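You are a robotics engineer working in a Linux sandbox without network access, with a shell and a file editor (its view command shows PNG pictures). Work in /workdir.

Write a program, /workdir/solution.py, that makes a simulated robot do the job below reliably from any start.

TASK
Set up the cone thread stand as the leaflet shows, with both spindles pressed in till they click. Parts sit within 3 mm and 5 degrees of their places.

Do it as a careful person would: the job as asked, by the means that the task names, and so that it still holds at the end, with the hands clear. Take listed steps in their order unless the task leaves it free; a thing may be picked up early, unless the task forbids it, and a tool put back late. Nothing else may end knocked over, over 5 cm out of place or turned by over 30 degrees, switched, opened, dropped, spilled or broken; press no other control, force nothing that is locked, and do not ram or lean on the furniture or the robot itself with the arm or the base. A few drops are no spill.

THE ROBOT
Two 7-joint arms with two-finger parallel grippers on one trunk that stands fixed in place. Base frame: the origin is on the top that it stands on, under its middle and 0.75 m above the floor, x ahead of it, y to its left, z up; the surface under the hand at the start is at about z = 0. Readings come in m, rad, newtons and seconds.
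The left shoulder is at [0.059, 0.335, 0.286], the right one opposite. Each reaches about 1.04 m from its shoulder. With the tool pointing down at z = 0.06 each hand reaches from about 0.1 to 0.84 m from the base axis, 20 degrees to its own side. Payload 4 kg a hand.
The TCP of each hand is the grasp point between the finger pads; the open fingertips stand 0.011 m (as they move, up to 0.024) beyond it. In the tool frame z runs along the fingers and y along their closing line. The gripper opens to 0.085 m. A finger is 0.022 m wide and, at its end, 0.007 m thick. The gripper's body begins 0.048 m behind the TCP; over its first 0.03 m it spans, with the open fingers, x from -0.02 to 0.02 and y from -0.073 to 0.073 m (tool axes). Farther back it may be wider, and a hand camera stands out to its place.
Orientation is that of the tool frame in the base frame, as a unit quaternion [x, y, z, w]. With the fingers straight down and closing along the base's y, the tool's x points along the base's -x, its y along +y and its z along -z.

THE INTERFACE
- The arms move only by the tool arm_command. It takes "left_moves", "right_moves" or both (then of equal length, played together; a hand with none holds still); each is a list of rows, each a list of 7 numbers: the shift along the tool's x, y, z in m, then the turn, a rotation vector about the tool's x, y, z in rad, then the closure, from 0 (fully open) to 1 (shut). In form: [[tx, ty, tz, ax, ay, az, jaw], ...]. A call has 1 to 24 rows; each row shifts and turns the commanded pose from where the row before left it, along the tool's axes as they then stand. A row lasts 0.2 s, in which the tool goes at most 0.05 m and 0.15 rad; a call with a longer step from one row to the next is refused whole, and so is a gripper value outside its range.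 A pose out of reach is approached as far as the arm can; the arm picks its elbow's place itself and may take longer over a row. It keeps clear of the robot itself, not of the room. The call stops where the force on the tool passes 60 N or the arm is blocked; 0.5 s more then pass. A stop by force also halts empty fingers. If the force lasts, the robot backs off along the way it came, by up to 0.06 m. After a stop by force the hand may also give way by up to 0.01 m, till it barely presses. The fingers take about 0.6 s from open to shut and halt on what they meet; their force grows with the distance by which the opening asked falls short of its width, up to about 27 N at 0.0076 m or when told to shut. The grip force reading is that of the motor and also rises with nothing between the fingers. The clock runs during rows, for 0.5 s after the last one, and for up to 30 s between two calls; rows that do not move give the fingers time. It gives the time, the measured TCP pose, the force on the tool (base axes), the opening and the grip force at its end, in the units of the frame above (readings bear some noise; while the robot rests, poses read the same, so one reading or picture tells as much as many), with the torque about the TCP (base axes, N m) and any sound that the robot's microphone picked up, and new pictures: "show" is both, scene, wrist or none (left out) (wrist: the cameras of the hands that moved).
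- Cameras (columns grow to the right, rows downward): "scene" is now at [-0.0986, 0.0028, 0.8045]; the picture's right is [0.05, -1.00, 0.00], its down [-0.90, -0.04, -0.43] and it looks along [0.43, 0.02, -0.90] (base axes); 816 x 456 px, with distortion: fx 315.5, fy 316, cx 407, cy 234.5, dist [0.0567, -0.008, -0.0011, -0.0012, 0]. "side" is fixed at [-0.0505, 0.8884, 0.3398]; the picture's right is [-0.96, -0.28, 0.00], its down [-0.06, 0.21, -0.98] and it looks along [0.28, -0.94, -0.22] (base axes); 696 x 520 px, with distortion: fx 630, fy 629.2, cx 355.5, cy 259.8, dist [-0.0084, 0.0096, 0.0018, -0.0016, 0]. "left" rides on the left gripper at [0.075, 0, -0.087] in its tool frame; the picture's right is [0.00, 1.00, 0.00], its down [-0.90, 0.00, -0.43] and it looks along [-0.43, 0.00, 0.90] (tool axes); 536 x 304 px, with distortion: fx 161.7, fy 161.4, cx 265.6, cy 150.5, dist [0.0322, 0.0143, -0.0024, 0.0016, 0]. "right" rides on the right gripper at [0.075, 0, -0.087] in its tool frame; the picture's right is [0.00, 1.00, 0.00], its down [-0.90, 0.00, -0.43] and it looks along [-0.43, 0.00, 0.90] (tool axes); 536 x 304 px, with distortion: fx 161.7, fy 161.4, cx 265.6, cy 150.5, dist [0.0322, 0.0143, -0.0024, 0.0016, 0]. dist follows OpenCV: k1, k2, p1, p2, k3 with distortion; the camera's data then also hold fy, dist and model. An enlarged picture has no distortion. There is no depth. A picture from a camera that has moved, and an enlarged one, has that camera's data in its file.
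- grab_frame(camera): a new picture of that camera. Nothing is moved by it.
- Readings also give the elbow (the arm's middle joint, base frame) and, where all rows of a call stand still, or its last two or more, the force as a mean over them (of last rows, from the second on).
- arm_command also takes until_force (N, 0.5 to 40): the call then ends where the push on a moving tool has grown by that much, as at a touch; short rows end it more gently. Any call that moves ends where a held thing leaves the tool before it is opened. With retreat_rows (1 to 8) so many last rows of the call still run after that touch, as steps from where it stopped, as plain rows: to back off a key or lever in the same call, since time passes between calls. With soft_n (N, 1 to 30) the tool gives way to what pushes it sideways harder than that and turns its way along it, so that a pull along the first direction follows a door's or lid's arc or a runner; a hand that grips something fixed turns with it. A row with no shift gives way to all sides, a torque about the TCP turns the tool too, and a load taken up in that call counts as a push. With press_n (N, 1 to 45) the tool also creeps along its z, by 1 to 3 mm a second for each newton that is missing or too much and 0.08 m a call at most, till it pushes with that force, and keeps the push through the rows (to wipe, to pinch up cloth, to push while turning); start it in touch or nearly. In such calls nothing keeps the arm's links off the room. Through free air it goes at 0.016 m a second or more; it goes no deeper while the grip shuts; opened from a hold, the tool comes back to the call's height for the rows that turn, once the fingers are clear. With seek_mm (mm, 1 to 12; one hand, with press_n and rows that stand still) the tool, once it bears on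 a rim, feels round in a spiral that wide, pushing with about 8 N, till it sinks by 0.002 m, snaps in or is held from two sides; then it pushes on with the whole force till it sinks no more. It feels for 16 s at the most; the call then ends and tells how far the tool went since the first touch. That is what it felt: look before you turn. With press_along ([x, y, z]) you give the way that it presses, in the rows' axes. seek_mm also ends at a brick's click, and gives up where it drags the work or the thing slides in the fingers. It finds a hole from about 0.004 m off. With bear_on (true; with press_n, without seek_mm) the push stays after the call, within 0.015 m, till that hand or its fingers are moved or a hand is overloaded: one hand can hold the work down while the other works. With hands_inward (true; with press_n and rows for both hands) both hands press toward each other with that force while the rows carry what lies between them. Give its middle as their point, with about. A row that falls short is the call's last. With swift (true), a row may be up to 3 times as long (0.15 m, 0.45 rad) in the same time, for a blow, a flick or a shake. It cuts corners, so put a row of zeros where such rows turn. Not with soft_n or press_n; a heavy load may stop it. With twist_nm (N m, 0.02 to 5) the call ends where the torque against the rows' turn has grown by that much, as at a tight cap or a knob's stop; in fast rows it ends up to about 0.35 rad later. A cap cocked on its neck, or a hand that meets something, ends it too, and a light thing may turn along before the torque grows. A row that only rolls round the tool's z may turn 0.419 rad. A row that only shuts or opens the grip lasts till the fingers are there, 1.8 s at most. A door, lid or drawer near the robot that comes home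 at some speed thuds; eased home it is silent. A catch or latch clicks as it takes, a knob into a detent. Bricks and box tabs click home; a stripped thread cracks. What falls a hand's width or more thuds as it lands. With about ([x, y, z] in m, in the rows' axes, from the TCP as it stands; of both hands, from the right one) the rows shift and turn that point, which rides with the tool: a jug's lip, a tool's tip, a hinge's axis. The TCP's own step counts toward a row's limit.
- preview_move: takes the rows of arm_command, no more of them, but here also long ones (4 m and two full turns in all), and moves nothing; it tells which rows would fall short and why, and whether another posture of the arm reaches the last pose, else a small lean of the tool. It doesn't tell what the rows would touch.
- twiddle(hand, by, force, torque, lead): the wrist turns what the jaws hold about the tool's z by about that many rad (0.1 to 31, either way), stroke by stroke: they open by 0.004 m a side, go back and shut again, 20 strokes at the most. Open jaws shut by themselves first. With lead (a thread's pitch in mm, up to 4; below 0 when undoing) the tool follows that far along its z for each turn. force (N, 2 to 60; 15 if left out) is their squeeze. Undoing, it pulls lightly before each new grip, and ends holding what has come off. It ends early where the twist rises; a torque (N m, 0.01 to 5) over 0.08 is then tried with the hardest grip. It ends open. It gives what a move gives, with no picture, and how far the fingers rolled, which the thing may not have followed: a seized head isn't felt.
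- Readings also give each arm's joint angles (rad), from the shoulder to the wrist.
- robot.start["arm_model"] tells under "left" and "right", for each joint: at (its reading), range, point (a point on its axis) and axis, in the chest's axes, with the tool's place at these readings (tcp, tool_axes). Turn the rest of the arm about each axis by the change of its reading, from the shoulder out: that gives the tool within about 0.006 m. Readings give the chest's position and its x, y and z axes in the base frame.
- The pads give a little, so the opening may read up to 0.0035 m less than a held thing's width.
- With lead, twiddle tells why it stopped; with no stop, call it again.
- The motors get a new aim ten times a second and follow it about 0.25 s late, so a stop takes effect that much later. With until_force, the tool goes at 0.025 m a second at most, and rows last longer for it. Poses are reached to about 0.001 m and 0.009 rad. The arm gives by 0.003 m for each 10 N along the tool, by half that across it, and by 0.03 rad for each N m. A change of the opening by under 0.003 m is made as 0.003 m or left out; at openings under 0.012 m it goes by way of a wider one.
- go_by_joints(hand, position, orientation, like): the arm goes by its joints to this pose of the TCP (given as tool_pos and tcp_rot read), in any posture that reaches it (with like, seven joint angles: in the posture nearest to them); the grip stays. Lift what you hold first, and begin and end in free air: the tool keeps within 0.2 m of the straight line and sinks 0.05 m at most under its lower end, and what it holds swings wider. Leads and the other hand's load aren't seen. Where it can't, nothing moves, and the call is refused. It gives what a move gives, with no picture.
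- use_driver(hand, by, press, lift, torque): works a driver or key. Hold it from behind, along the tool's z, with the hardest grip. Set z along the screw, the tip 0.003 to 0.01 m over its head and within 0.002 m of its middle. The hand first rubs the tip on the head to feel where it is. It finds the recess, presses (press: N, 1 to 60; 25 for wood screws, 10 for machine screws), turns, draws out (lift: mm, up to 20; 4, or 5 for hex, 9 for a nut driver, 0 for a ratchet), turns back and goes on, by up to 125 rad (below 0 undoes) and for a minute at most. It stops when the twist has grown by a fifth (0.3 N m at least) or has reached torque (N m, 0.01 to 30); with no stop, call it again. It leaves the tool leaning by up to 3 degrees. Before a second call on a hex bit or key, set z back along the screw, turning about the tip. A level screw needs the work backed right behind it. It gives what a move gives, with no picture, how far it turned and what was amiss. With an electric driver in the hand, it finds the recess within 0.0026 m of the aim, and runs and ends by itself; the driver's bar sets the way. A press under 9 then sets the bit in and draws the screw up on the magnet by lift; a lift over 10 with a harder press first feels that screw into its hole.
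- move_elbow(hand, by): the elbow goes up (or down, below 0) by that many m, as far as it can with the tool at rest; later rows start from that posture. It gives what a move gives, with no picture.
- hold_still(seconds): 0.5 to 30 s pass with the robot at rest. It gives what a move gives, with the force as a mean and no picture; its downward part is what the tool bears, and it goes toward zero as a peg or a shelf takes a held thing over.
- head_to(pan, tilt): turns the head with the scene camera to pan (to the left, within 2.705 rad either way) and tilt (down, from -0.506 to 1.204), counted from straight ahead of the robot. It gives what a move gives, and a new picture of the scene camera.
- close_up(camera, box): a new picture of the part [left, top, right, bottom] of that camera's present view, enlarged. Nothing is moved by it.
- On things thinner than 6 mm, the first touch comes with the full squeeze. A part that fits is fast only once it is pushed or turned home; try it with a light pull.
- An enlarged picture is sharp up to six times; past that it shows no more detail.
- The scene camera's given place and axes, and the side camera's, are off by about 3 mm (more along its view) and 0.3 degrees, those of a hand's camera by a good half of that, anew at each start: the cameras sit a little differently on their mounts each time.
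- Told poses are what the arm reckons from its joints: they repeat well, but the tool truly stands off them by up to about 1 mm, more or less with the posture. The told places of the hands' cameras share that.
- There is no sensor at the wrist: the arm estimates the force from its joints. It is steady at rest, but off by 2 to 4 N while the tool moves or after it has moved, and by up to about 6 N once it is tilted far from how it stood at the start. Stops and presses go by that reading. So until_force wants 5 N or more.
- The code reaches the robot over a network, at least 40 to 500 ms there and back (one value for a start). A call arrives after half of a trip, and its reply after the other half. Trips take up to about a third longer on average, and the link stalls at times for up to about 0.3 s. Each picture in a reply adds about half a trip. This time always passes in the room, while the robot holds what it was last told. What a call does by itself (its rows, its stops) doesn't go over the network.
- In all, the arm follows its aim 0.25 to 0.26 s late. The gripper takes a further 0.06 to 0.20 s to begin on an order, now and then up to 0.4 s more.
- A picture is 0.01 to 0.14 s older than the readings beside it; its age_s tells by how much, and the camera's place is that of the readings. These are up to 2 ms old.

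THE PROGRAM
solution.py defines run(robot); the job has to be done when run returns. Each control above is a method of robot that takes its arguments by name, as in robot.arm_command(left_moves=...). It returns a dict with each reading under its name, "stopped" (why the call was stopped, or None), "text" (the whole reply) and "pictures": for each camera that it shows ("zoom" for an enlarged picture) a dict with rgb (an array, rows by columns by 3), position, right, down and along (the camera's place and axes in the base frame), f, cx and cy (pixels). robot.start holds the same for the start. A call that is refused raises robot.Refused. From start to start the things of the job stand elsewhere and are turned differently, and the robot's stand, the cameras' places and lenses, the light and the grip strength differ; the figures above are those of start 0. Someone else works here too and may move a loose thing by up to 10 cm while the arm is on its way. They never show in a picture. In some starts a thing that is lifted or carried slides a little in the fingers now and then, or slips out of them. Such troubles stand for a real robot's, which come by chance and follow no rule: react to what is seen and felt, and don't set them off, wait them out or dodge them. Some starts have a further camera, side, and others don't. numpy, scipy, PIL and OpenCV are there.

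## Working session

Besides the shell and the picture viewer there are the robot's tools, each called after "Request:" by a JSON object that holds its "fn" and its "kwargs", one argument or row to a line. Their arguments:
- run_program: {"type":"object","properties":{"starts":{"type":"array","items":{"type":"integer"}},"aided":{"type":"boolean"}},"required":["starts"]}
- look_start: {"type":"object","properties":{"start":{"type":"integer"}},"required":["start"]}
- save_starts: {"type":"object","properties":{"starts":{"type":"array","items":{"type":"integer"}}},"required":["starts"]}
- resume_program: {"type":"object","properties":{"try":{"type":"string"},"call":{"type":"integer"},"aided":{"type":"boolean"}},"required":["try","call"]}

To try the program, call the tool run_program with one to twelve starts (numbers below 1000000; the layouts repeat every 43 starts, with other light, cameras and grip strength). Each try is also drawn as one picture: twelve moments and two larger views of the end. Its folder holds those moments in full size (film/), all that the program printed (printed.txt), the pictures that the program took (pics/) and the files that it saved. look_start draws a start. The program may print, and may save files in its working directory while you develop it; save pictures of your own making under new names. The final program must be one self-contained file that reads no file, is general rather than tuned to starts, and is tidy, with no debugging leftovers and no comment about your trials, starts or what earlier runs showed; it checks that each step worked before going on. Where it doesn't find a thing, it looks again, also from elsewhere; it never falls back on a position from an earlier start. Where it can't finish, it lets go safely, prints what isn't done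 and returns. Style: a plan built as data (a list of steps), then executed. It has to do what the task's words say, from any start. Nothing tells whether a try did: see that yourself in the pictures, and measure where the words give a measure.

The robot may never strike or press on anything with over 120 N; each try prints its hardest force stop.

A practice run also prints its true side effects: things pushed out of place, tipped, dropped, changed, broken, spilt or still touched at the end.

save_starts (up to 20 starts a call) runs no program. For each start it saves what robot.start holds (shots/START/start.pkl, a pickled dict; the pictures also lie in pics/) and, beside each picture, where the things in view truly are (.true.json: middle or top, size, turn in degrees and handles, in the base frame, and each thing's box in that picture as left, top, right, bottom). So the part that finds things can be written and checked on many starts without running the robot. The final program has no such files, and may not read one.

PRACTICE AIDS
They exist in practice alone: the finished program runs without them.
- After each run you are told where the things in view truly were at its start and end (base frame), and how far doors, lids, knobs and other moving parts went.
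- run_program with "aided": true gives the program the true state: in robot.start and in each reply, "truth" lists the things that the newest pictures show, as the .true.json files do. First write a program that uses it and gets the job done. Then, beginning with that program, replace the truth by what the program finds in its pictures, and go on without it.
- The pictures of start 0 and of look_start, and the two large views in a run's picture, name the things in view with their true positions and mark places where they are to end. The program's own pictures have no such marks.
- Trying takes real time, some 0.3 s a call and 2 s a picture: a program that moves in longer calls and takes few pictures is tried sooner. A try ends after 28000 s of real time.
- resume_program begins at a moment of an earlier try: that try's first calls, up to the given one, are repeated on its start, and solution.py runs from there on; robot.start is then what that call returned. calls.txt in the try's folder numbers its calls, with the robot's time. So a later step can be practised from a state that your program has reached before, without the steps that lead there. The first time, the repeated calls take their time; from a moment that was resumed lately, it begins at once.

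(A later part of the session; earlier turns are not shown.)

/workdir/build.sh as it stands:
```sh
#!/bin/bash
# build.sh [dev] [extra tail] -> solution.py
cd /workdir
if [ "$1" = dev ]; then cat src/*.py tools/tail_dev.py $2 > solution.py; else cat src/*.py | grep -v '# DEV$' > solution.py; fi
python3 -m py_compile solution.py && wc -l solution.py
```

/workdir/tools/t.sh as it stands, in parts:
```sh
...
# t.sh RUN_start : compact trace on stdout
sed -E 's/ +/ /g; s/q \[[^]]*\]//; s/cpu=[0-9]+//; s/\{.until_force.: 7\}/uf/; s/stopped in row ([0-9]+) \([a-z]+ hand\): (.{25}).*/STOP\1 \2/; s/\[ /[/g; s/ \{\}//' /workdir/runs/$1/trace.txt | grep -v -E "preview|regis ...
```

View /workdir/runs/023_start66/film.png

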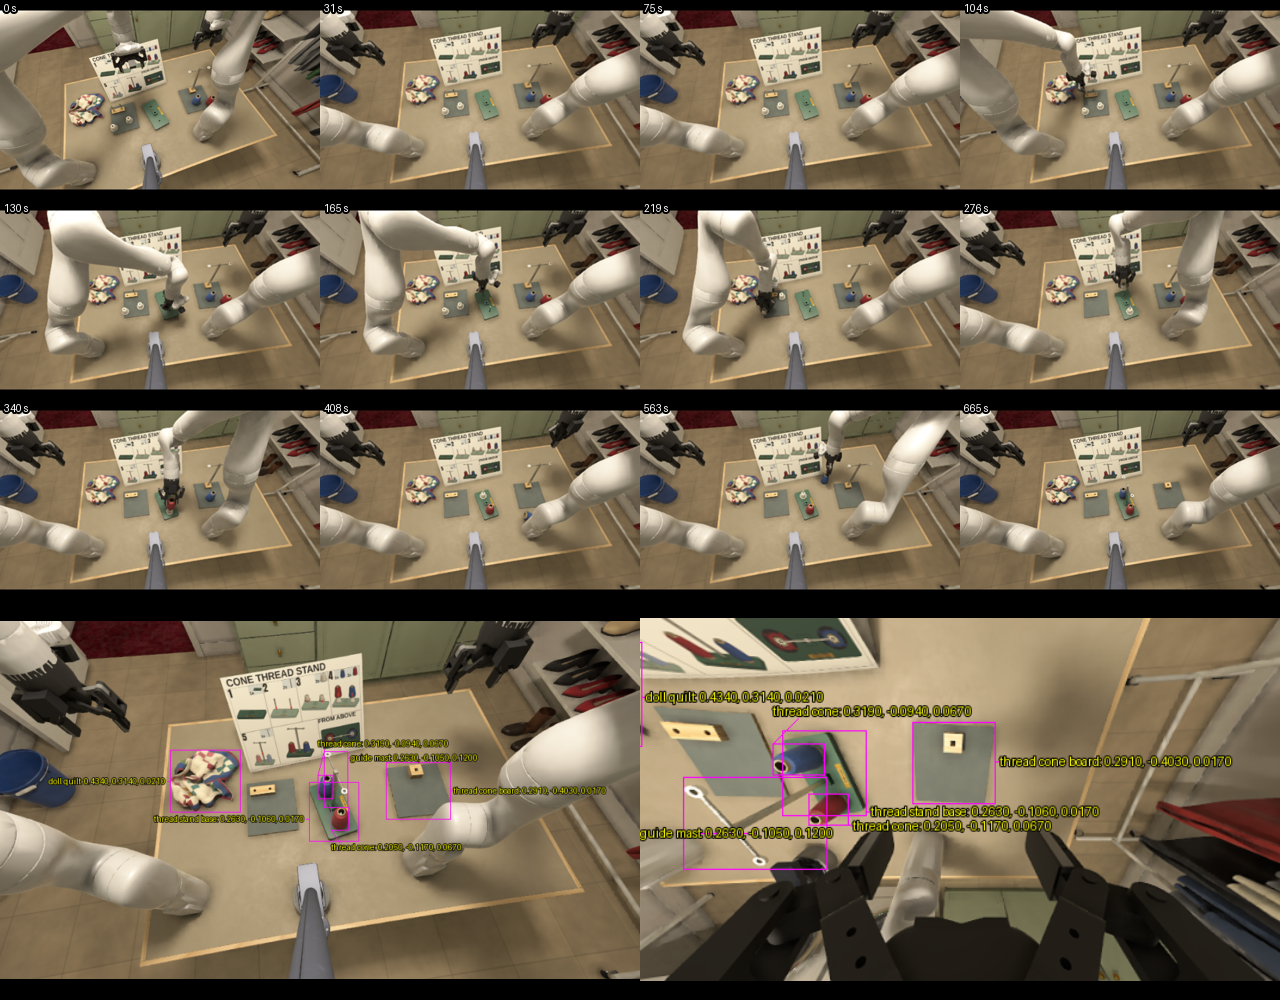

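```bash
cd /workdir; for d in runs/01[3-9]_start* runs/020_start*; do [ -f $d/trace.txt ] && grep -n -B6 "slipped out" $d/trace.txt | grep -E "grasp|#[0-9]+ t=|slipped" | sed -E 's/ +/ /g; s/q \[[^]]*\]//; s/cpu=[0-9]+//; s/\{.until_force.: 7\}/uf/; s/stopped in row ([0-9]+) \([a-z]+ hand\): (.{15}).*/STOP\1 \2/; s/F \[[^]]*\]//; s/ \{\}//; s/^[0-9]+[-:]//' | cut -c1-110 | sed "s/^/${d:5} /" | grep -v "^01[678]"; done | head -120
```

```text
013_start30  grasp right red cone tilt 45 cost 1.7
013_start30 #242 t=325  right 1 [0.1753, -0.4187, 0.0621]  w 0.0493  
013_start30 #243 t=326  right 3 [0.1756, -0.4189, 0.0948]  w 0.0493  
013_start30 #245 t=328  right 23 [0.1855, -0.4114, 0.1763]  w 0.0329  STOP4 the held thing 
013_start30 #246 t=329  right 1 [0.1855, -0.4113, 0.1764]  w 0.0698  
013_start30 set the red cone on the left holder: the red cone slipped out of the fingers
015_start0  grasp left holder tilt 45 cost 3.8
015_start0 #160 t=172  left 1 [0.1859, 0.2841, 0.0403]  w 0.0325  
015_start0 #161 t=173  left 3 [0.186, 0.2844, 0.0728]  w 0.0325  
015_start0 #163 t=174  left 17 [0.2338, 0.2631, 0.1174]  w 0.0196  STOP4 the held thing 
015_start0 #164 t=176  left 1 [0.2339, 0.2631, 0.1175]  w 0.0524  
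015_start0 slide a holder onto the right spindle: the holder slipped out of the fingers
015_start5  grasp left spindle tilt 0 cost 0.9
015_start5 #54 t=77  left 1 [0.3857, 0.2614, 0.0976]  w 0.0075  
015_start5 #55 t=78  left 3 [0.3859, 0.2614, 0.1292]  w 0.0075  
015_start5 #57 t=80  left 16 [0.3629, 0.1751, 0.1955]  w 0.0  STOP6 the held thing 
015_start5 #58 t=81  left 1 [0.3631, 0.1752, 0.1953]  w 0.0279  
015_start5 press the left spindle into the base: the spindle slipped out of the fingers
015_start5 #173 t=201  left 1 uf [0.3806, 0.3102, 0.0958]  w 0.0384  
015_start5  grasp left spindle tilt 15 cost 0.8
015_start5 #174 t=202  left 1 [0.3806, 0.3101, 0.0957]  w 0.0075  
015_start5 #175 t=203  left 3 [0.3802, 0.3098, 0.1269]  w 0.0  STOP3 the held thing 
015_start5 #176 t=204  left 1 [0.3802, 0.3097, 0.1273]  w 0.0279  
015_start5 press the left spindle into the base: the spindle slipped out of the fingers
019_start49  grasp right spindle tilt 15 cost 0.7
019_start49 #53 t=93  right 1 [0.3119, 0.0897, 0.0943]  w 0.0079  
019_start49 #54 t=95  right 3 [0.3122, 0.09, 0.1271]  w 0.0079  
019_start49 #56 t=97  right 11 [0.2949, -0.0872, 0.1783]  w 0.0  STOP9 the held thing 
019_start49 #57 t=99  right 1 [0.2949, -0.0875, 0.1782]  w 0.0279  
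019_start49 press the left spindle into the base: the spindle slipped out of the fingers
019_start49  grasp right holder tilt 29 cost 2.5
019_start49 #171 t=232  right 1 [0.1551, 0.0335, 0.0365]  w 0.0341  
019_start49 #172 t=233  right 3 [0.1551, 0.0333, 0.0689]  w 0.0341  
019_start49 #174 t=235  right 12 [0.2002, -0.0017, 0.1039]  w 0.0191  STOP5 the held thing 
019_start49 #175 t=236  right 1 [0.2007, -0.0018, 0.1039]  w 0.0539  
019_start49 slide a holder onto the left spindle: the holder slipped out of the fingers
019_start49  grasp left holder tilt 15 cost 3.0
019_start49 #238 t=319  left 1 [0.3688, 0.0463, 0.0375]  w 0.0341  
019_start49 #239 t=320  left 3 [0.3687, 0.0466, 0.0702]  w 0.0341  
019_start49 #241 t=322  left 24 [0.3566, -0.0071, 0.1169]  w 0.0191  STOP4 the held thing 
019_start49 #242 t=324  left 1 [0.3567, -0.0069, 0.1171]  w 0.0539  
019_start49 slide a holder onto the right spindle: the holder slipped out of the fingers
019_start52 #113 t=195  left 9 uf [0.3447, 0.2844, 0.0945]  w 0.0379  
019_start52  grasp left spindle tilt 15 cost 1.2
019_start52 #115 t=197  left 1 [0.3449, 0.2843, 0.0948]  w 0.0077  
019_start52 #116 t=198  left 3 [0.3449, 0.2843, 0.1267]  w 0.0  STOP3 the held thing 
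019_start52 #117 t=200  left 1 [0.3448, 0.2844, 0.1268]  w 0.0281  
019_start52 press the right spindle into the base: the spindle slipped out of the fingers
019_start55  grasp right spindle tilt 29 cost 1.1
019_start55 #50 t=95  right 1 [0.3609, 0.0804, 0.0951]  w 0.0075  
019_start55 #51 t=97  right 3 [0.3608, 0.0804, 0.1274]  w 0.0075  
019_start55 #53 t=99  right 21 [0.3498, -0.0091, 0.1902]  w 0.0  STOP8 the held thing 
019_start55 #54 t=101  right 1 [0.3498, -0.0091, 0.1903]  w 0.0279  
019_start55 press the left spindle into the base: the spindle slipped out of the fingers
020_start54  grasp right spindle tilt 29 cost 1.6
020_start54 #82 t=170  right 1 [0.3093, 0.0371, 0.0923]  w 0.0078  
020_start54 #83 t=172  right 3 [0.3091, 0.0367, 0.1251]  w 0.0078  
020_start54 #85 t=176  right 18 [0.2571, -0.2249, 0.1983]  w 0.0  STOP15 the held thing 
020_start54 #86 t=178  right 1 [0.2571, -0.225, 0.1983]  w 0.0281  
020_start54 press the left spindle into the base: the spindle slipped out of the fingers
020_start64 #129 t=228  left 1 uf [0.1702, 0.2142, 0.0392]  w 0.0631  
020_start64  grasp left holder tilt 29 cost 3.5
020_start64 #130 t=229  left 1 [0.1702, 0.2142, 0.0394]  w 0.0332  
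020_start64 #131 t=231  left 3 [0.1702, 0.2145, 0.0718]  w 0.0191  STOP3 the held thing 
020_start64 #132 t=233  left 1 [0.1702, 0.2144, 0.0716]  w 0.0532  
020_start64 slide a holder onto the left spindle: the holder slipped out of the fingers
020_start64  grasp left red cone tilt 15 cost 1.8
020_start64 #220 t=370  left 1 [0.081, -0.2169, 0.0606]  w 0.0475  
020_start64 #221 t=372  left 3 [0.0813, -0.2175, 0.0928]  w 0.0475  
020_start64 #223 t=375  left 13 [0.1533, -0.1695, 0.1705]  w 0.0319  STOP6 the held thing 
020_start64 #224 t=376  left 1 [0.1535, -0.1695, 0.1704]  w 0.068  
020_start64 set the red cone on the left holder: the red cone slipped out of the fingers
020_start66  grasp right blue cone tilt 29 cost 2.3
020_start66 #260 t=378  right 1 [0.2588, -0.3941, 0.0711]  w 0.0456  
020_start66 #261 t=379  right 3 [0.2581, -0.3945, 0.1028]  w 0.0456  
020_start66 #263 t=383  right 24 [0.2682, -0.3327, 0.2408]  w 0.0317  STOP14 the held thing 
020_start66 #264 t=385  right 1 [0.2682, -0.3327, 0.2407]  w 0.0656  
020_start66 set the blue cone on the right holder: the blue cone slipped out of the fingers
020_start68  grasp left holder tilt 15 cost 2.4
020_start68 #122 t=168  left 1 [0.4202, 0.2523, 0.0352]  w 0.0339  
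020_start68 #123 t=170  left 3 [0.42, 0.2525, 0.0676]  w 0.0339  
020_start68 #125 t=172  left 14 [0.3482, 0.1175, 0.1379]  w 0.0191  STOP7 the held thing 
020_start68 #126 t=173  left 1 [0.3479, 0.117, 0.1379]  w 0.0545  
020_start68 slide a holder onto the left spindle: the holder slipped out of the fingers
020_start71 #56 t=106  left 1 uf [0.3757, 0.3041, 0.0963]  w 0.0377  
020_start71  grasp left spindle tilt 15 cost 1.2
020_start71 #57 t=107  left 1 [0.3758, 0.3041, 0.0964]  w 0.0076  
020_start71 #58 t=109  left 3 [0.3757, 0.3042, 0.1281]  w 0.0  STOP3 the held thing 
020_start71 #59 t=111  left 1 [0.3756, 0.3042, 0.1279]  w 0.028  
020_start71 press the left spindle into the base: the spindle slipped out of the fingers
020_start72  grasp right red cone tilt 45 cost 2.9
020_start72 #237 t=291  right 1 [0.1837, -0.4305, 0.027]  w 0.0497  
020_start72 #238 t=292  right 3 [0.1837, -0.4301, 0.0599]  w 0.0497  
020_start72 #240 t=296  right 24 [0.3871, -0.4989, 0.1638]  w 0.0332  STOP14 the held thing 
020_start72 #241 t=297  right 1 [0.3873, -0.4986, 0.1636]  w 0.0705  
020_start72 set the red cone on the left holder: the red cone slipped out of the fingers
020_start72  grasp right red cone tilt 45 cost 2.2
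020_start72 #262 t=317  right 1 [0.3824, -0.5306, 0.0275]  w 0.0497  
020_start72 #263 t=318  right 3 [0.3824, -0.5306, 0.0597]  w 0.0497  
020_start72 #265 t=320  right 24 [0.3971, -0.5287, 0.1217]  w 0.0332  STOP4 the held thing 
020_start72 #266 t=321  right 1 [0.3972, -0.5287, 0.1217]  w 0.0705  
020_start72 set the red cone on the left holder: the red cone slipped out of the fingers
```

```bash
cd /workdir && python3 tools/mkresume.py 020_start64 4 "red cone" && ./build.sh dev /tmp/exp.py
```

```text
2006 solution.py
```

Request:
{"fn": "resume_program", "kwargs": {
  "try": "020_start64",
  "call": 224
}}

```text
start 64: the program ran to its end; ended at 703 s after 190 calls; force stops 0; side effects: none; picture: runs/024_start64/film.png
truly, at the start (base frame, m): thread stand base middle [0.286, 0.016, 0.017], turned 16.0 degrees; cone holder middle [0.204, 0.318, 0.027], turned -90.0 degrees; thread cone middle [0.081, -0.218, 0.043], turned -131.0 degrees; cone holder middle [0.167, 0.217, 0.027], turned -52.0 degrees; thread cone middle [0.246, -0.129, 0.051], turned -155.0 degrees; guide mast middle [0.329, -0.194, 0.121], turned -84.0 degrees; spindle middle [0.304, 0.329, 0.051], turned -90.0 degrees; spindle middle [0.304, 0.279, 0.051], turned -90.0 degrees; thread stand leaflet middle [0.517, 0.069, 0.133], turned -93.0 degrees; spindle board middle [0.249, 0.278, 0.012], turned -90.0 degrees; thread cone board middle [0.269, -0.2, 0.017], turned -84.0 degrees; doll quilt middle [0.384, 0.514, 0.021], its own corners [[0.357, 0.55, 0.001], [0.293, 0.418, 0.013], [0.444, 0.426, 0.001], [0.398, 0.603, 0.005]], 28% lying open
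truly, at the end (base frame, m): thread stand base middle [0.286, 0.016, 0.017], turned 16.0 degrees; cone holder middle [0.342, 0.031, 0.039], turned -149.0 degrees; thread cone middle [0.231, 0.0, 0.067], turned 130.0 degrees; cone holder middle [0.231, 0.0, 0.039], turned -20.0 degrees; thread cone middle [0.343, 0.032, 0.067], turned 147.0 degrees; guide mast middle [0.286, 0.016, 0.12], turned 16.0 degrees; spindle middle [0.23, 0.0, 0.05], turned -134.0 degrees; spindle middle [0.342, 0.032, 0.05], turned -134.0 degrees; doll quilt middle [0.384, 0.514, 0.021], its own corners [[0.357, 0.55, 0.001], [0.293, 0.418, 0.013], [0.444, 0.426, 0.001], [0.398, 0.603, 0.005]], 28% lying open; spindle board middle [0.249, 0.278, 0.012], turned -90.0 degrees; thread cone board middle [0.269, -0.2, 0.017], turned -84.0 degrees; thread stand leaflet middle [0.517, 0.069, 0.133], turned -93.0 degrees
set the red cone on the left holder: the red cone had to be moved first
done: set the red cone on the left holder
set the blue cone on the right holder: the blue cone slipped out of the fingers
done: set the blue cone on the right holder
done: stand the mast in its socket, eyes over the cones
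```

```bash
cd /workdir && ./build.sh dev && ls runs | tail -3
```

```text
1985 solution.py
021_start21
023_start66
024_start64
```

Request:
{"fn": "run_program", "kwargs": {
  "starts": [54,74,76,77,79,80,81,82,84,50]
}}

```text
start 54: the program ran to its end; ended at 2417 s after 1171 calls; force stops 3, the hardest at 86 N; side effects: none; picture: runs/025_start54/film.png
truly, at the start (base frame, m): thread stand base middle [0.183, -0.18, 0.017], turned 104.0 degrees; cone holder middle [0.222, 0.054, 0.027], turned 61.0 degrees; thread cone middle [0.185, -0.482, 0.051], turned 10.0 degrees; cone holder middle [0.3, -0.011, 0.027], turned 63.0 degrees; thread cone middle [0.277, -0.411, 0.051], turned 115.0 degrees; guide mast middle [0.334, -0.439, 0.121], turned -87.0 degrees; spindle middle [0.31, 0.085, 0.051], turned -90.0 degrees; spindle middle [0.31, 0.035, 0.051], turned -90.0 degrees; thread stand leaflet middle [0.521, -0.252, 0.133], turned -95.0 degrees; spindle board middle [0.255, 0.035, 0.012], turned -90.0 degrees; thread cone board middle [0.274, -0.442, 0.017], turned -87.0 degrees
truly, at the end (base frame, m): thread stand base middle [0.183, -0.18, 0.017], turned 104.0 degrees; cone holder middle [0.169, -0.123, 0.039], turned 89.0 degrees; thread cone middle [0.197, -0.237, 0.067], turned 29.0 degrees; cone holder middle [0.197, -0.236, 0.039], turned 34.0 degrees; thread cone middle [0.17, -0.124, 0.067], turned 158.0 degrees; guide mast middle [0.538, -0.501, 0.006], turned -95.0 degrees; spindle middle [0.197, -0.236, 0.05], turned -62.0 degrees; spindle middle [0.17, -0.123, 0.05], turned 171.0 degrees; doll quilt middle [0.384, 0.264, 0.021], its own corners [[0.357, 0.3, 0.001], [0.293, 0.168, 0.013], [0.444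, 0.176, 0.001], [0.398, 0.353, 0.005]], 28% lying open; thread cone board middle [0.294, -0.345, 0.017], turned -58.0 degrees; thread stand leaflet middle [0.527, -0.251, 0.133], turned -93.0 degrees
press the left spindle into the base: the spindle slipped out of the fingers
done: press the left spindle into the base
done: press the right spindle into the base
done: slide a holder onto the left spindle
done: slide a holder onto the right spindle
set the red cone on the left holder: the right arm fell short: stopped in row 10 (right hand): the force on the tool passed its limit at 71 N (the readings are from after the stop); the commanded pose is now the measured one
set the red cone on the left holder: the right arm fell short: stopped in row 4 (right hand): the force on the tool passed its limit at 86 N (the readings are from after the stop); the commanded pose is now the measured one
done: set the red cone on the left holder
set the blue cone on the right holder: the blue cone is not where it was
done: set the blue cone on the right holder
stand the mast in its socket, eyes over the cones: the fingers closed to 0 mm on the mast
stand the mast in its socket, eyes over the cones: the fingers closed to 0 mm on the mast
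stand the mast in its socket, eyes over the cones: the mast had to be moved first
stand the mast in its socket, eyes over the cones: can't find the mast
stand the mast in its socket, eyes over the cones: can't find the mast
stand the mast in its socket, eyes over the cones: can't find the mast
stand the mast in its socket, eyes over the cones: can't find the mast
stand the mast in its socket, eyes over the cones: can't find the mast
stand the mast in its socket, eyes over the cones: can't find the mast
stand the mast in its socket, eyes over the cones: can't find the mast
stand the mast in its socket, eyes over the cones: can't find the mast
stand the mast in its socket, eyes over the cones: can't find the mast
not done: stand the mast in its socket, eyes over the cones

start 74: the program ran to its end; ended at 407 s after 302 calls; force stops 0; side effects: none; picture: runs/025_start74/film.png
truly, at the start (base frame, m): thread stand base middle [0.321, 0.099, 0.017], turned -133.0 degrees; cone holder middle [0.413, 0.328, 0.024], turned -153.0 degrees; thread cone middle [0.145, -0.253, 0.043], turned -129.0 degrees; cone holder middle [0.279, 0.284, 0.027], turned 47.0 degrees; thread cone middle [0.28, -0.147, 0.051], turned -104.0 degrees; guide mast middle [0.364, -0.134, 0.121], turned -86.0 degrees; spindle middle [0.36, 0.385, 0.051], turned -90.0 degrees; spindle middle [0.36, 0.335, 0.051], turned -90.0 degrees; thread stand leaflet middle [0.561, 0.115, 0.133], turned -89.0 degrees; thread cone board middle [0.304, -0.138, 0.017], turned -86.0 degrees; spindle board middle [0.305, 0.335, 0.012], turned -90.0 degrees; doll quilt middle [0.434, 0.564, 0.021], its own corners [[0.407, 0.6, 0.001], [0.343, 0.468, 0.013], [0.494, 0.475, 0.001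], [0.448, 0.653, 0.005]], 28% lying open
truly, at the end (base frame, m): thread stand base middle [0.321, 0.099, 0.017], turned -133.0 degrees; cone holder middle [0.362, 0.141, 0.039], turned 73.0 degrees; thread cone middle [0.362, 0.141, 0.067], turned -143.0 degrees; cone holder middle [0.282, 0.057, 0.039], turned 49.0 degrees; thread cone middle [0.281, 0.057, 0.067], turned 167.0 degrees; guide mast middle [0.321, 0.099, 0.12], turned -133.0 degrees; spindle middle [0.361, 0.142, 0.05], turned -178.0 degrees; spindle middle [0.282, 0.057, 0.05], turned -118.0 degrees; spindle board middle [0.305, 0.335, 0.012], turned -90.0 degrees; doll quilt middle [0.434, 0.564, 0.021], its own corners [[0.407, 0.6, 0.001], [0.343, 0.468, 0.013], [0.494, 0.475, 0.001], [0.448, 0.653, 0.005]], 28% lying open; thread cone board middle [0.304, -0.138, 0.017], turned -86.0 degrees
done: press the left spindle into the base
done: press the right spindle into the base
done: slide a holder onto the left spindle
done: slide a holder onto the right spindle
done: set the red cone on the left holder
done: set the blue cone on the right holder
done: stand the mast in its socket, eyes over the cones

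start 76: the program ran to its end; ended at 331 s after 310 calls; force stops 0; side effects: none; picture: runs/025_start76/film.png
truly, at the start (base frame, m): thread stand base middle [0.328, 0.002, 0.017], turned 5.0 degrees; cone holder middle [0.263, 0.173, 0.027], turned 9.0 degrees; thread cone middle [0.186, -0.296, 0.043], turned 86.0 degrees; cone holder middle [0.377, 0.19, 0.027], turned -125.0 degrees; thread cone middle [0.241, -0.181, 0.051], turned 31.0 degrees; guide mast middle [0.376, -0.249, 0.121], turned -95.0 degrees; spindle middle [0.343, 0.307, 0.051], turned -81.0 degrees; spindle middle [0.351, 0.257, 0.051], turned -81.0 degrees; thread stand leaflet middle [0.562, 0.02, 0.133], turned -94.0 degrees; thread cone board middle [0.316, -0.244, 0.017], turned -95.0 degrees; spindle board middle [0.297, 0.249, 0.012], turned -81.0 degrees
truly, at the end (base frame, m): thread stand base middle [0.328, 0.002, 0.017], turned 5.0 degrees; cone holder middle [0.385, 0.007, 0.039], turned 89.0 degrees; thread cone middle [0.27, -0.004, 0.067], turned 92.0 degrees; cone holder middle [0.271, -0.004, 0.039], turned -75.0 degrees; thread cone middle [0.385, 0.007, 0.067], turned 35.0 degrees; guide mast middle [0.328, 0.002, 0.12], turned -175.0 degrees; spindle middle [0.386, 0.007, 0.05], turned -160.0 degrees; spindle middle [0.27, -0.003, 0.05], turned -115.0 degrees; doll quilt middle [0.434, 0.464, 0.021], its own corners [[0.407, 0.5, 0.001], [0.343, 0.368, 0.013], [0.494, 0.375, 0.001], [0.448, 0.553, 0.005]], 28% lying open; spindle board middle [0.296, 0.249, 0.012], turned -81.0 degrees; thread cone board middle [0.316, -0.244, 0.017], turned -95.0 degrees
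done: press the left spindle into the base
done: press the right spindle into the base
done: slide a holder onto the left spindle
done: slide a holder onto the right spindle
done: set the red cone on the left holder
done: set the blue cone on the right holder
done: stand the mast in its socket, eyes over the cones

start 77: the program ran to its end; ended at 510 s after 386 calls; force stops 0; side effects: none; picture: runs/025_start77/film.png
truly, at the start (base frame, m): thread stand base middle [0.216, 0.06, 0.017], turned 80.0 degrees; cone holder middle [0.186, 0.331, 0.027], turned -71.0 degrees; thread cone middle [0.07, -0.233, 0.043], turned 156.0 degrees; cone holder middle [0.35, 0.242, 0.027], turned -122.0 degrees; thread cone middle [0.178, -0.163, 0.051], turned 113.0 degrees; guide mast middle [0.315, -0.195, 0.121], turned -90.0 degrees; spindle middle [0.304, 0.361, 0.051], turned -83.0 degrees; spindle middle [0.309, 0.312, 0.051], turned -83.0 degrees; thread stand leaflet middle [0.502, -0.07, 0.133], turned -92.0 degrees; thread cone board middle [0.255, -0.195, 0.017], turned -90.0 degrees; spindle board middle [0.255, 0.305, 0.012], turned -83.0 degrees; doll quilt middle [0.384, 0.514, 0.021], its own corners [[0.357, 0.55, 0.001], [0.293, 0.418, 0.013], [0.444, 0.426, 0.001], [0.398, 0.603, 0.005]], 28% lying open
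truly, at the end (base frame, m): thread stand base middle [0.216, 0.06, 0.017], turned 80.0 degrees; cone holder middle [0.226, 0.117, 0.039], turned -83.0 degrees; thread cone middle [0.207, 0.003, 0.067], turned 129.0 degrees; cone holder middle [0.206, 0.003, 0.039], turned -86.0 degrees; thread cone middle [0.225, 0.118, 0.067], turned 58.0 degrees; guide mast middle [0.216, 0.06, 0.12], turned -100.0 degrees; spindle middle [0.226, 0.117, 0.05], turned 151.0 degrees; spindle middle [0.206, 0.003, 0.05], turned -84.0 degrees; doll quilt middle [0.384, 0.514, 0.021], its own corners [[0.357, 0.55, 0.001], [0.293, 0.418, 0.013], [0.444, 0.426, 0.001], [0.398, 0.603, 0.005]], 28% lying open; spindle board middle [0.255, 0.305, 0.012], turned -83.0 degrees; thread cone board middle [0.255, -0.195, 0.017], turned -90.0 degrees; thread stand leaflet middle [0.502, -0.07, 0.133], turned -92.0 degrees
press the left spindle into the base: the spindle slipped out of the fingers
done: press the left spindle into the base
done: press the right spindle into the base
done: slide a holder onto the left spindle
done: slide a holder onto the right spindle
set the red cone on the left holder: the red cone is not where it was
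set the red cone on the left holder: the red cone had to be moved first
done: set the red cone on the left holder
done: set the blue cone on the right holder
done: stand the mast in its socket, eyes over the cones

start 79: the program ran to its end; ended at 368 s after 320 calls; force stops 0; side effects: none; picture: runs/025_start79/film.png
truly, at the start (base frame, m): thread stand base middle [0.232, 0.111, 0.017], turned 178.0 degrees; cone holder middle [0.347, 0.268, 0.027], turned 1.0 degrees; thread cone middle [0.097, -0.239, 0.043], turned 18.0 degrees; cone holder middle [0.225, 0.306, 0.024], turned 21.0 degrees; thread cone middle [0.224, 0.015, 0.023], turned 168.0 degrees; guide mast middle [0.369, -0.146, 0.121], turned -90.0 degrees; spindle middle [0.388, 0.39, 0.051], turned -91.0 degrees; spindle middle [0.387, 0.34, 0.051], turned -91.0 degrees; thread cone board middle [0.309, -0.146, 0.017], turned -90.0 degrees; doll quilt middle [0.434, 0.564, 0.021], its own corners [[0.407, 0.6, 0.001], [0.343, 0.468, 0.013], [0.494, 0.476, 0.001], [0.448, 0.653, 0.005]], 28% lying open; thread stand leaflet middle [0.567, 0.162, 0.133], turned -88.0 degrees; spindle board middle [0.332, 0.34, 0.012], turned -91.0 degrees
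truly, at the end (base frame, m): thread stand base middle [0.232, 0.111, 0.017], turned 178.0 degrees; cone holder middle [0.29, 0.109, 0.039], turned 29.0 degrees; thread cone middle [0.289, 0.108, 0.067], turned -18.0 degrees; cone holder middle [0.174, 0.113, 0.039], turned 53.0 degrees; thread cone middle [0.174, 0.113, 0.067], turned 25.0 degrees; guide mast middle [0.232, 0.11, 0.12], turned -2.0 degrees; spindle middle [0.29, 0.109, 0.05], turned 164.0 degrees; spindle middle [0.174, 0.112, 0.05], turned 178.0 degrees; spindle board middle [0.332, 0.34, 0.012], turned -91.0 degrees; doll quilt middle [0.434, 0.564, 0.021], its own corners [[0.407, 0.6, 0.001], [0.343, 0.468, 0.013], [0.494, 0.476, 0.001], [0.448, 0.653, 0.005]], 28% lying open; thread cone board middle [0.308, -0.146, 0.017], turned -90.0 degrees; thread stand leaflet middle [0.567, 0.162, 0.133], turned -88.0 degrees
done: press the left spindle into the base
done: press the right spindle into the base
done: slide a holder onto the left spindle
done: slide a holder onto the right spindle
done: set the red cone on the left holder
done: set the blue cone on the right holder
done: stand the mast in its socket, eyes over the cones

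start 80: the program ran to its end; ended at 441 s after 317 calls; force stops 0; side effects: none; picture: runs/025_start80/film.png
truly, at the start (base frame, m): thread stand base middle [0.263, 0.094, 0.017], turned -35.0 degrees; cone holder middle [0.29, 0.39, 0.027], turned -57.0 degrees; thread cone middle [0.153, -0.242, 0.043], turned -49.0 degrees; cone holder middle [0.231, 0.267, 0.027], turned -128.0 degrees; thread cone middle [0.34, -0.089, 0.051], turned 153.0 degrees; guide mast middle [0.389, -0.158, 0.121], turned -103.0 degrees; spindle middle [0.36, 0.385, 0.051], turned -90.0 degrees; spindle middle [0.36, 0.335, 0.051], turned -90.0 degrees; thread cone board middle [0.331, -0.144, 0.017], turned -103.0 degrees; thread stand leaflet middle [0.582, 0.031, 0.133], turned -89.0 degrees; spindle board middle [0.305, 0.335, 0.012], turned -90.0 degrees; doll quilt middle [0.434, 0.564, 0.021], its own corners [[0.407, 0.6, 0.001], [0.343, 0.468, 0.013], [0.494, 0.475, 0.001], [0.448, 0.653, 0.005]], 28% lying open
truly, at the end (base frame, m): thread stand base middle [0.263, 0.094, 0.017], turned -35.0 degrees; cone holder middle [0.215, 0.126, 0.039], turned -77.0 degrees; thread cone middle [0.215, 0.127, 0.067], turned -54.0 degrees; cone holder middle [0.31, 0.061, 0.039], turned -101.0 degrees; thread cone middle [0.311, 0.06, 0.067], turned 89.0 degrees; guide mast middle [0.263, 0.094, 0.12], turned -35.0 degrees; spindle middle [0.215, 0.127, 0.05], turned 160.0 degrees; spindle middle [0.311, 0.061, 0.05], turned 161.0 degrees; spindle board middle [0.305, 0.335, 0.012], turned -90.0 degrees; doll quilt middle [0.434, 0.564, 0.021], its own corners [[0.407, 0.6, 0.001], [0.343, 0.468, 0.013], [0.494, 0.475, 0.001], [0.448, 0.653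, 0.005]], 28% lying open; thread cone board middle [0.331, -0.144, 0.017], turned -103.0 degrees
done: press the left spindle into the base
done: press the right spindle into the base
done: slide a holder onto the left spindle
done: slide a holder onto the right spindle
done: set the red cone on the left holder
done: set the blue cone on the right holder
done: stand the mast in its socket, eyes over the cones

start 81: the program ran to its end; ended at 433 s after 329 calls; force stops 0; side effects: none; picture: runs/025_start81/film.png
truly, at the start (base frame, m): thread stand base middle [0.297, 0.123, 0.017], turned 27.0 degrees; cone holder middle [0.256, 0.428, 0.024], turned -110.0 degrees; thread cone middle [0.097, -0.185, 0.043], turned 131.0 degrees; cone holder middle [0.255, 0.333, 0.027], turned -138.0 degrees; thread cone middle [0.294, -0.06, 0.051], turned 146.0 degrees; guide mast middle [0.371, -0.14, 0.121], turned -93.0 degrees; spindle middle [0.354, 0.389, 0.051], turned -89.0 degrees; spindle middle [0.354, 0.339, 0.051], turned -89.0 degrees; thread stand leaflet middle [0.546, 0.177, 0.133], turned -94.0 degrees; spindle board middle [0.299, 0.338, 0.012], turned -89.0 degrees; thread cone board middle [0.311, -0.136, 0.017], turned -93.0 degrees; doll quilt middle [0.434, 0.564, 0.021], its own corners [[0.407, 0.6, 0.001], [0.343, 0.468, 0.013], [0.494, 0.475, 0.001], [0.448, 0.653, 0.005]], 28% lying open
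truly, at the end (base frame, m): thread stand base middle [0.297, 0.123, 0.017], turned 27.0 degrees; cone holder middle [0.348, 0.149, 0.039], turned -158.0 degrees; thread cone middle [0.245, 0.097, 0.067], turned 143.0 degrees; cone holder middle [0.245, 0.097, 0.039], turned -142.0 degrees; thread cone middle [0.347, 0.149, 0.067], turned -83.0 degrees; guide mast middle [0.296, 0.123, 0.12], turned 27.0 degrees; spindle middle [0.245, 0.097, 0.05], turned 177.0 degrees; spindle middle [0.348, 0.149, 0.05], turned -153.0 degrees; spindle board middle [0.299, 0.337, 0.012], turned -89.0 degrees; doll quilt middle [0.434, 0.564, 0.021], its own corners [[0.407, 0.6, 0.001], [0.343, 0.468, 0.013], [0.494, 0.475, 0.001], [0.448, 0.653, 0.005]], 28% lying open; thread stand leaflet middle [0.546, 0.177, 0.133], turned -94.0 degrees; thread cone board middle [0.311, -0.136, 0.017], turned -93.0 degrees
done: press the left spindle into the base
done: press the right spindle into the base
done: slide a holder onto the left spindle
done: slide a holder onto the right spindle
done: set the red cone on the left holder
done: set the blue cone on the right holder
done: stand the mast in its socket, eyes over the cones

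start 82: the program ran to its end; ended at 536 s after 435 calls; force stops 0; side effects: none; picture: runs/025_start82/film.png
truly, at the start (base frame, m): thread stand base middle [0.223, -0.016, 0.017], turned 158.0 degrees; cone holder middle [0.367, 0.164, 0.027], turned -39.0 degrees; thread cone middle [0.257, -0.415, 0.023], turned 9.0 degrees; cone holder middle [0.237, 0.314, 0.027], turned 163.0 degrees; thread cone middle [0.263, -0.236, 0.051], turned 170.0 degrees; guide mast middle [0.365, -0.245, 0.121], turned -90.0 degrees; spindle middle [0.357, 0.289, 0.051], turned -92.0 degrees; spindle middle [0.356, 0.239, 0.051], turned -92.0 degrees; thread stand leaflet middle [0.548, 0.04, 0.133], turned -84.0 degrees; thread cone board middle [0.305, -0.245, 0.017], turned -90.0 degrees; spindle board middle [0.301, 0.241, 0.012], turned -92.0 degrees
truly, at the end (base frame, m): thread stand base middle [0.223, -0.016, 0.017], turned 158.0 degrees; cone holder middle [0.169, 0.005, 0.039], turned 166.0 degrees; thread cone middle [0.275, -0.038, 0.067], turned -112.0 degrees; cone holder middle [0.277, -0.037, 0.039], turned 175.0 degrees; thread cone middle [0.169, 0.006, 0.067], turned 107.0 degrees; guide mast middle [0.223, -0.016, 0.12], turned 158.0 degrees; spindle middle [0.277, -0.037, 0.05], turned -142.0 degrees; spindle middle [0.169, 0.006, 0.05], turned -126.0 degrees; doll quilt middle [0.434, 0.464, 0.021], its own corners [[0.407, 0.5, 0.001], [0.343, 0.368, 0.013], [0.494, 0.375, 0.001], [0.448, 0.553, 0.005]], 28% lying open; thread cone board middle [0.309, -0.245, 0.017], turned -90.0 degrees; spindle board middle [0.301, 0.241, 0.012], turned -92.0 degrees
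done: press the left spindle into the base
done: press the right spindle into the base
slide a holder onto the left spindle: the holder slipped out of the fingers
slide a holder onto the left spindle: the holder slipped out of the fingers
done: slide a holder onto the left spindle
done: slide a holder onto the right spindle
done: set the red cone on the left holder
done: set the blue cone on the right holder
done: stand the mast in its socket, eyes over the cones

start 84: the program ran to its end; ended at 426 s after 336 calls; force stops 0; side effects: none; picture: runs/025_start84/film.png
truly, at the start (base frame, m): thread stand base middle [0.325, 0.053, 0.017], turned -2.0 degrees; cone holder middle [0.206, 0.243, 0.023], turned -54.0 degrees; thread cone middle [0.049, -0.212, 0.043], turned -148.0 degrees; cone holder middle [0.413, 0.409, 0.024], turned -1.0 degrees; thread cone middle [0.274, -0.117, 0.051], turned -169.0 degrees; guide mast middle [0.365, -0.145, 0.121], turned -90.0 degrees; spindle middle [0.364, 0.386, 0.051], turned -87.0 degrees; spindle middle [0.366, 0.337, 0.051], turned -87.0 degrees; thread stand leaflet middle [0.578, 0.033, 0.133], turned -88.0 degrees; spindle board middle [0.312, 0.334, 0.012], turned -87.0 degrees; thread cone board middle [0.305, -0.145, 0.017], turned -90.0 degrees; doll quilt middle [0.434, 0.564, 0.021], its own corners [[0.407, 0.6, 0.001], [0.343, 0.468, 0.013], [0.494, 0.475, 0.001], [0.448, 0.653, 0.005]], 28% lying open
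truly, at the end (base frame, m): thread stand base middle [0.325, 0.053, 0.017], turned -2.0 degrees; cone holder middle [0.383, 0.051, 0.039], turned -59.0 degrees; thread cone middle [0.266, 0.055, 0.067], turned 74.0 degrees; cone holder middle [0.267, 0.056, 0.039], turned 10.0 degrees; thread cone middle [0.382, 0.052, 0.067], turned -97.0 degrees; guide mast middle [0.325, 0.053, 0.12], turned -2.0 degrees; spindle middle [0.267, 0.056, 0.05], turned -122.0 degrees; spindle middle [0.383, 0.051, 0.05], turned -167.0 degrees; spindle board middle [0.311, 0.334, 0.012], turned -87.0 degrees; doll quilt middle [0.434, 0.564, 0.021], its own corners [[0.407, 0.6, 0.001], [0.343, 0.468, 0.013], [0.494, 0.475, 0.001], [0.448, 0.653, 0.005]], 28% lying open; thread cone board middle [0.305, -0.145, 0.017], turned -90.0 degrees
done: press the left spindle into the base
done: press the right spindle into the base
done: slide a holder onto the left spindle
slide a holder onto the right spindle: the holder is not where it was
done: slide a holder onto the right spindle
done: set the red cone on the left holder
done: set the blue cone on the right holder
done: stand the mast in its socket, eyes over the cones

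start 50: the program ran to its end; ended at 458 s after 319 calls; force stops 0; side effects: none; picture: runs/025_start50/film.png
truly, at the start (base frame, m): thread stand base middle [0.216, 0.073, 0.017], turned -54.0 degrees; cone holder middle [0.145, 0.232, 0.019], turned 156.0 degrees; thread cone middle [0.092, -0.215, 0.043], turned 116.0 degrees; cone holder middle [0.359, 0.258, 0.027], turned -59.0 degrees; thread cone middle [0.137, -0.021, 0.023], turned -48.0 degrees; guide mast middle [0.318, -0.214, 0.121], turned -92.0 degrees; spindle middle [0.332, 0.355, 0.051], turned -95.0 degrees; spindle middle [0.327, 0.305, 0.051], turned -95.0 degrees; thread stand leaflet middle [0.507, -0.015, 0.133], turned -83.0 degrees; thread cone board middle [0.258, -0.212, 0.017], turned -92.0 degrees; spindle board middle [0.273, 0.31, 0.012], turned -95.0 degrees; doll quilt middle [0.384, 0.514, 0.021], its own corners [[0.357, 0.55, 0.001], [0.293, 0.418, 0.013], [0.444, 0.426, 0.001], [0.398, 0.603, 0.005]], 28% lying open
truly, at the end (base frame, m): thread stand base middle [0.216, 0.073, 0.017], turned -54.0 degrees; cone holder middle [0.25, 0.027, 0.039], turned 147.0 degrees; thread cone middle [0.181, 0.121, 0.067], turned 62.0 degrees; cone holder middle [0.181, 0.12, 0.039], turned 23.0 degrees; thread cone middle [0.249, 0.026, 0.067], turned -147.0 degrees; guide mast middle [0.216, 0.073, 0.12], turned -54.0 degrees; spindle middle [0.182, 0.12, 0.05], turned -174.0 degrees; spindle middle [0.25, 0.027, 0.05], turned -100.0 degrees; doll quilt middle [0.384, 0.514, 0.021], its own corners [[0.357, 0.55, 0.001], [0.293, 0.418, 0.013], [0.444, 0.426, 0.001], [0.398, 0.603, 0.005]], 28% lying open; spindle board middle [0.273, 0.31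, 0.012], turned -95.0 degrees; thread cone board middle [0.259, -0.212, 0.017], turned -92.0 degrees
done: press the left spindle into the base
done: press the right spindle into the base
done: slide a holder onto the left spindle
done: slide a holder onto the right spindle
done: set the red cone on the left holder
done: set the blue cone on the right holder
done: stand the mast in its socket, eyes over the cones
```

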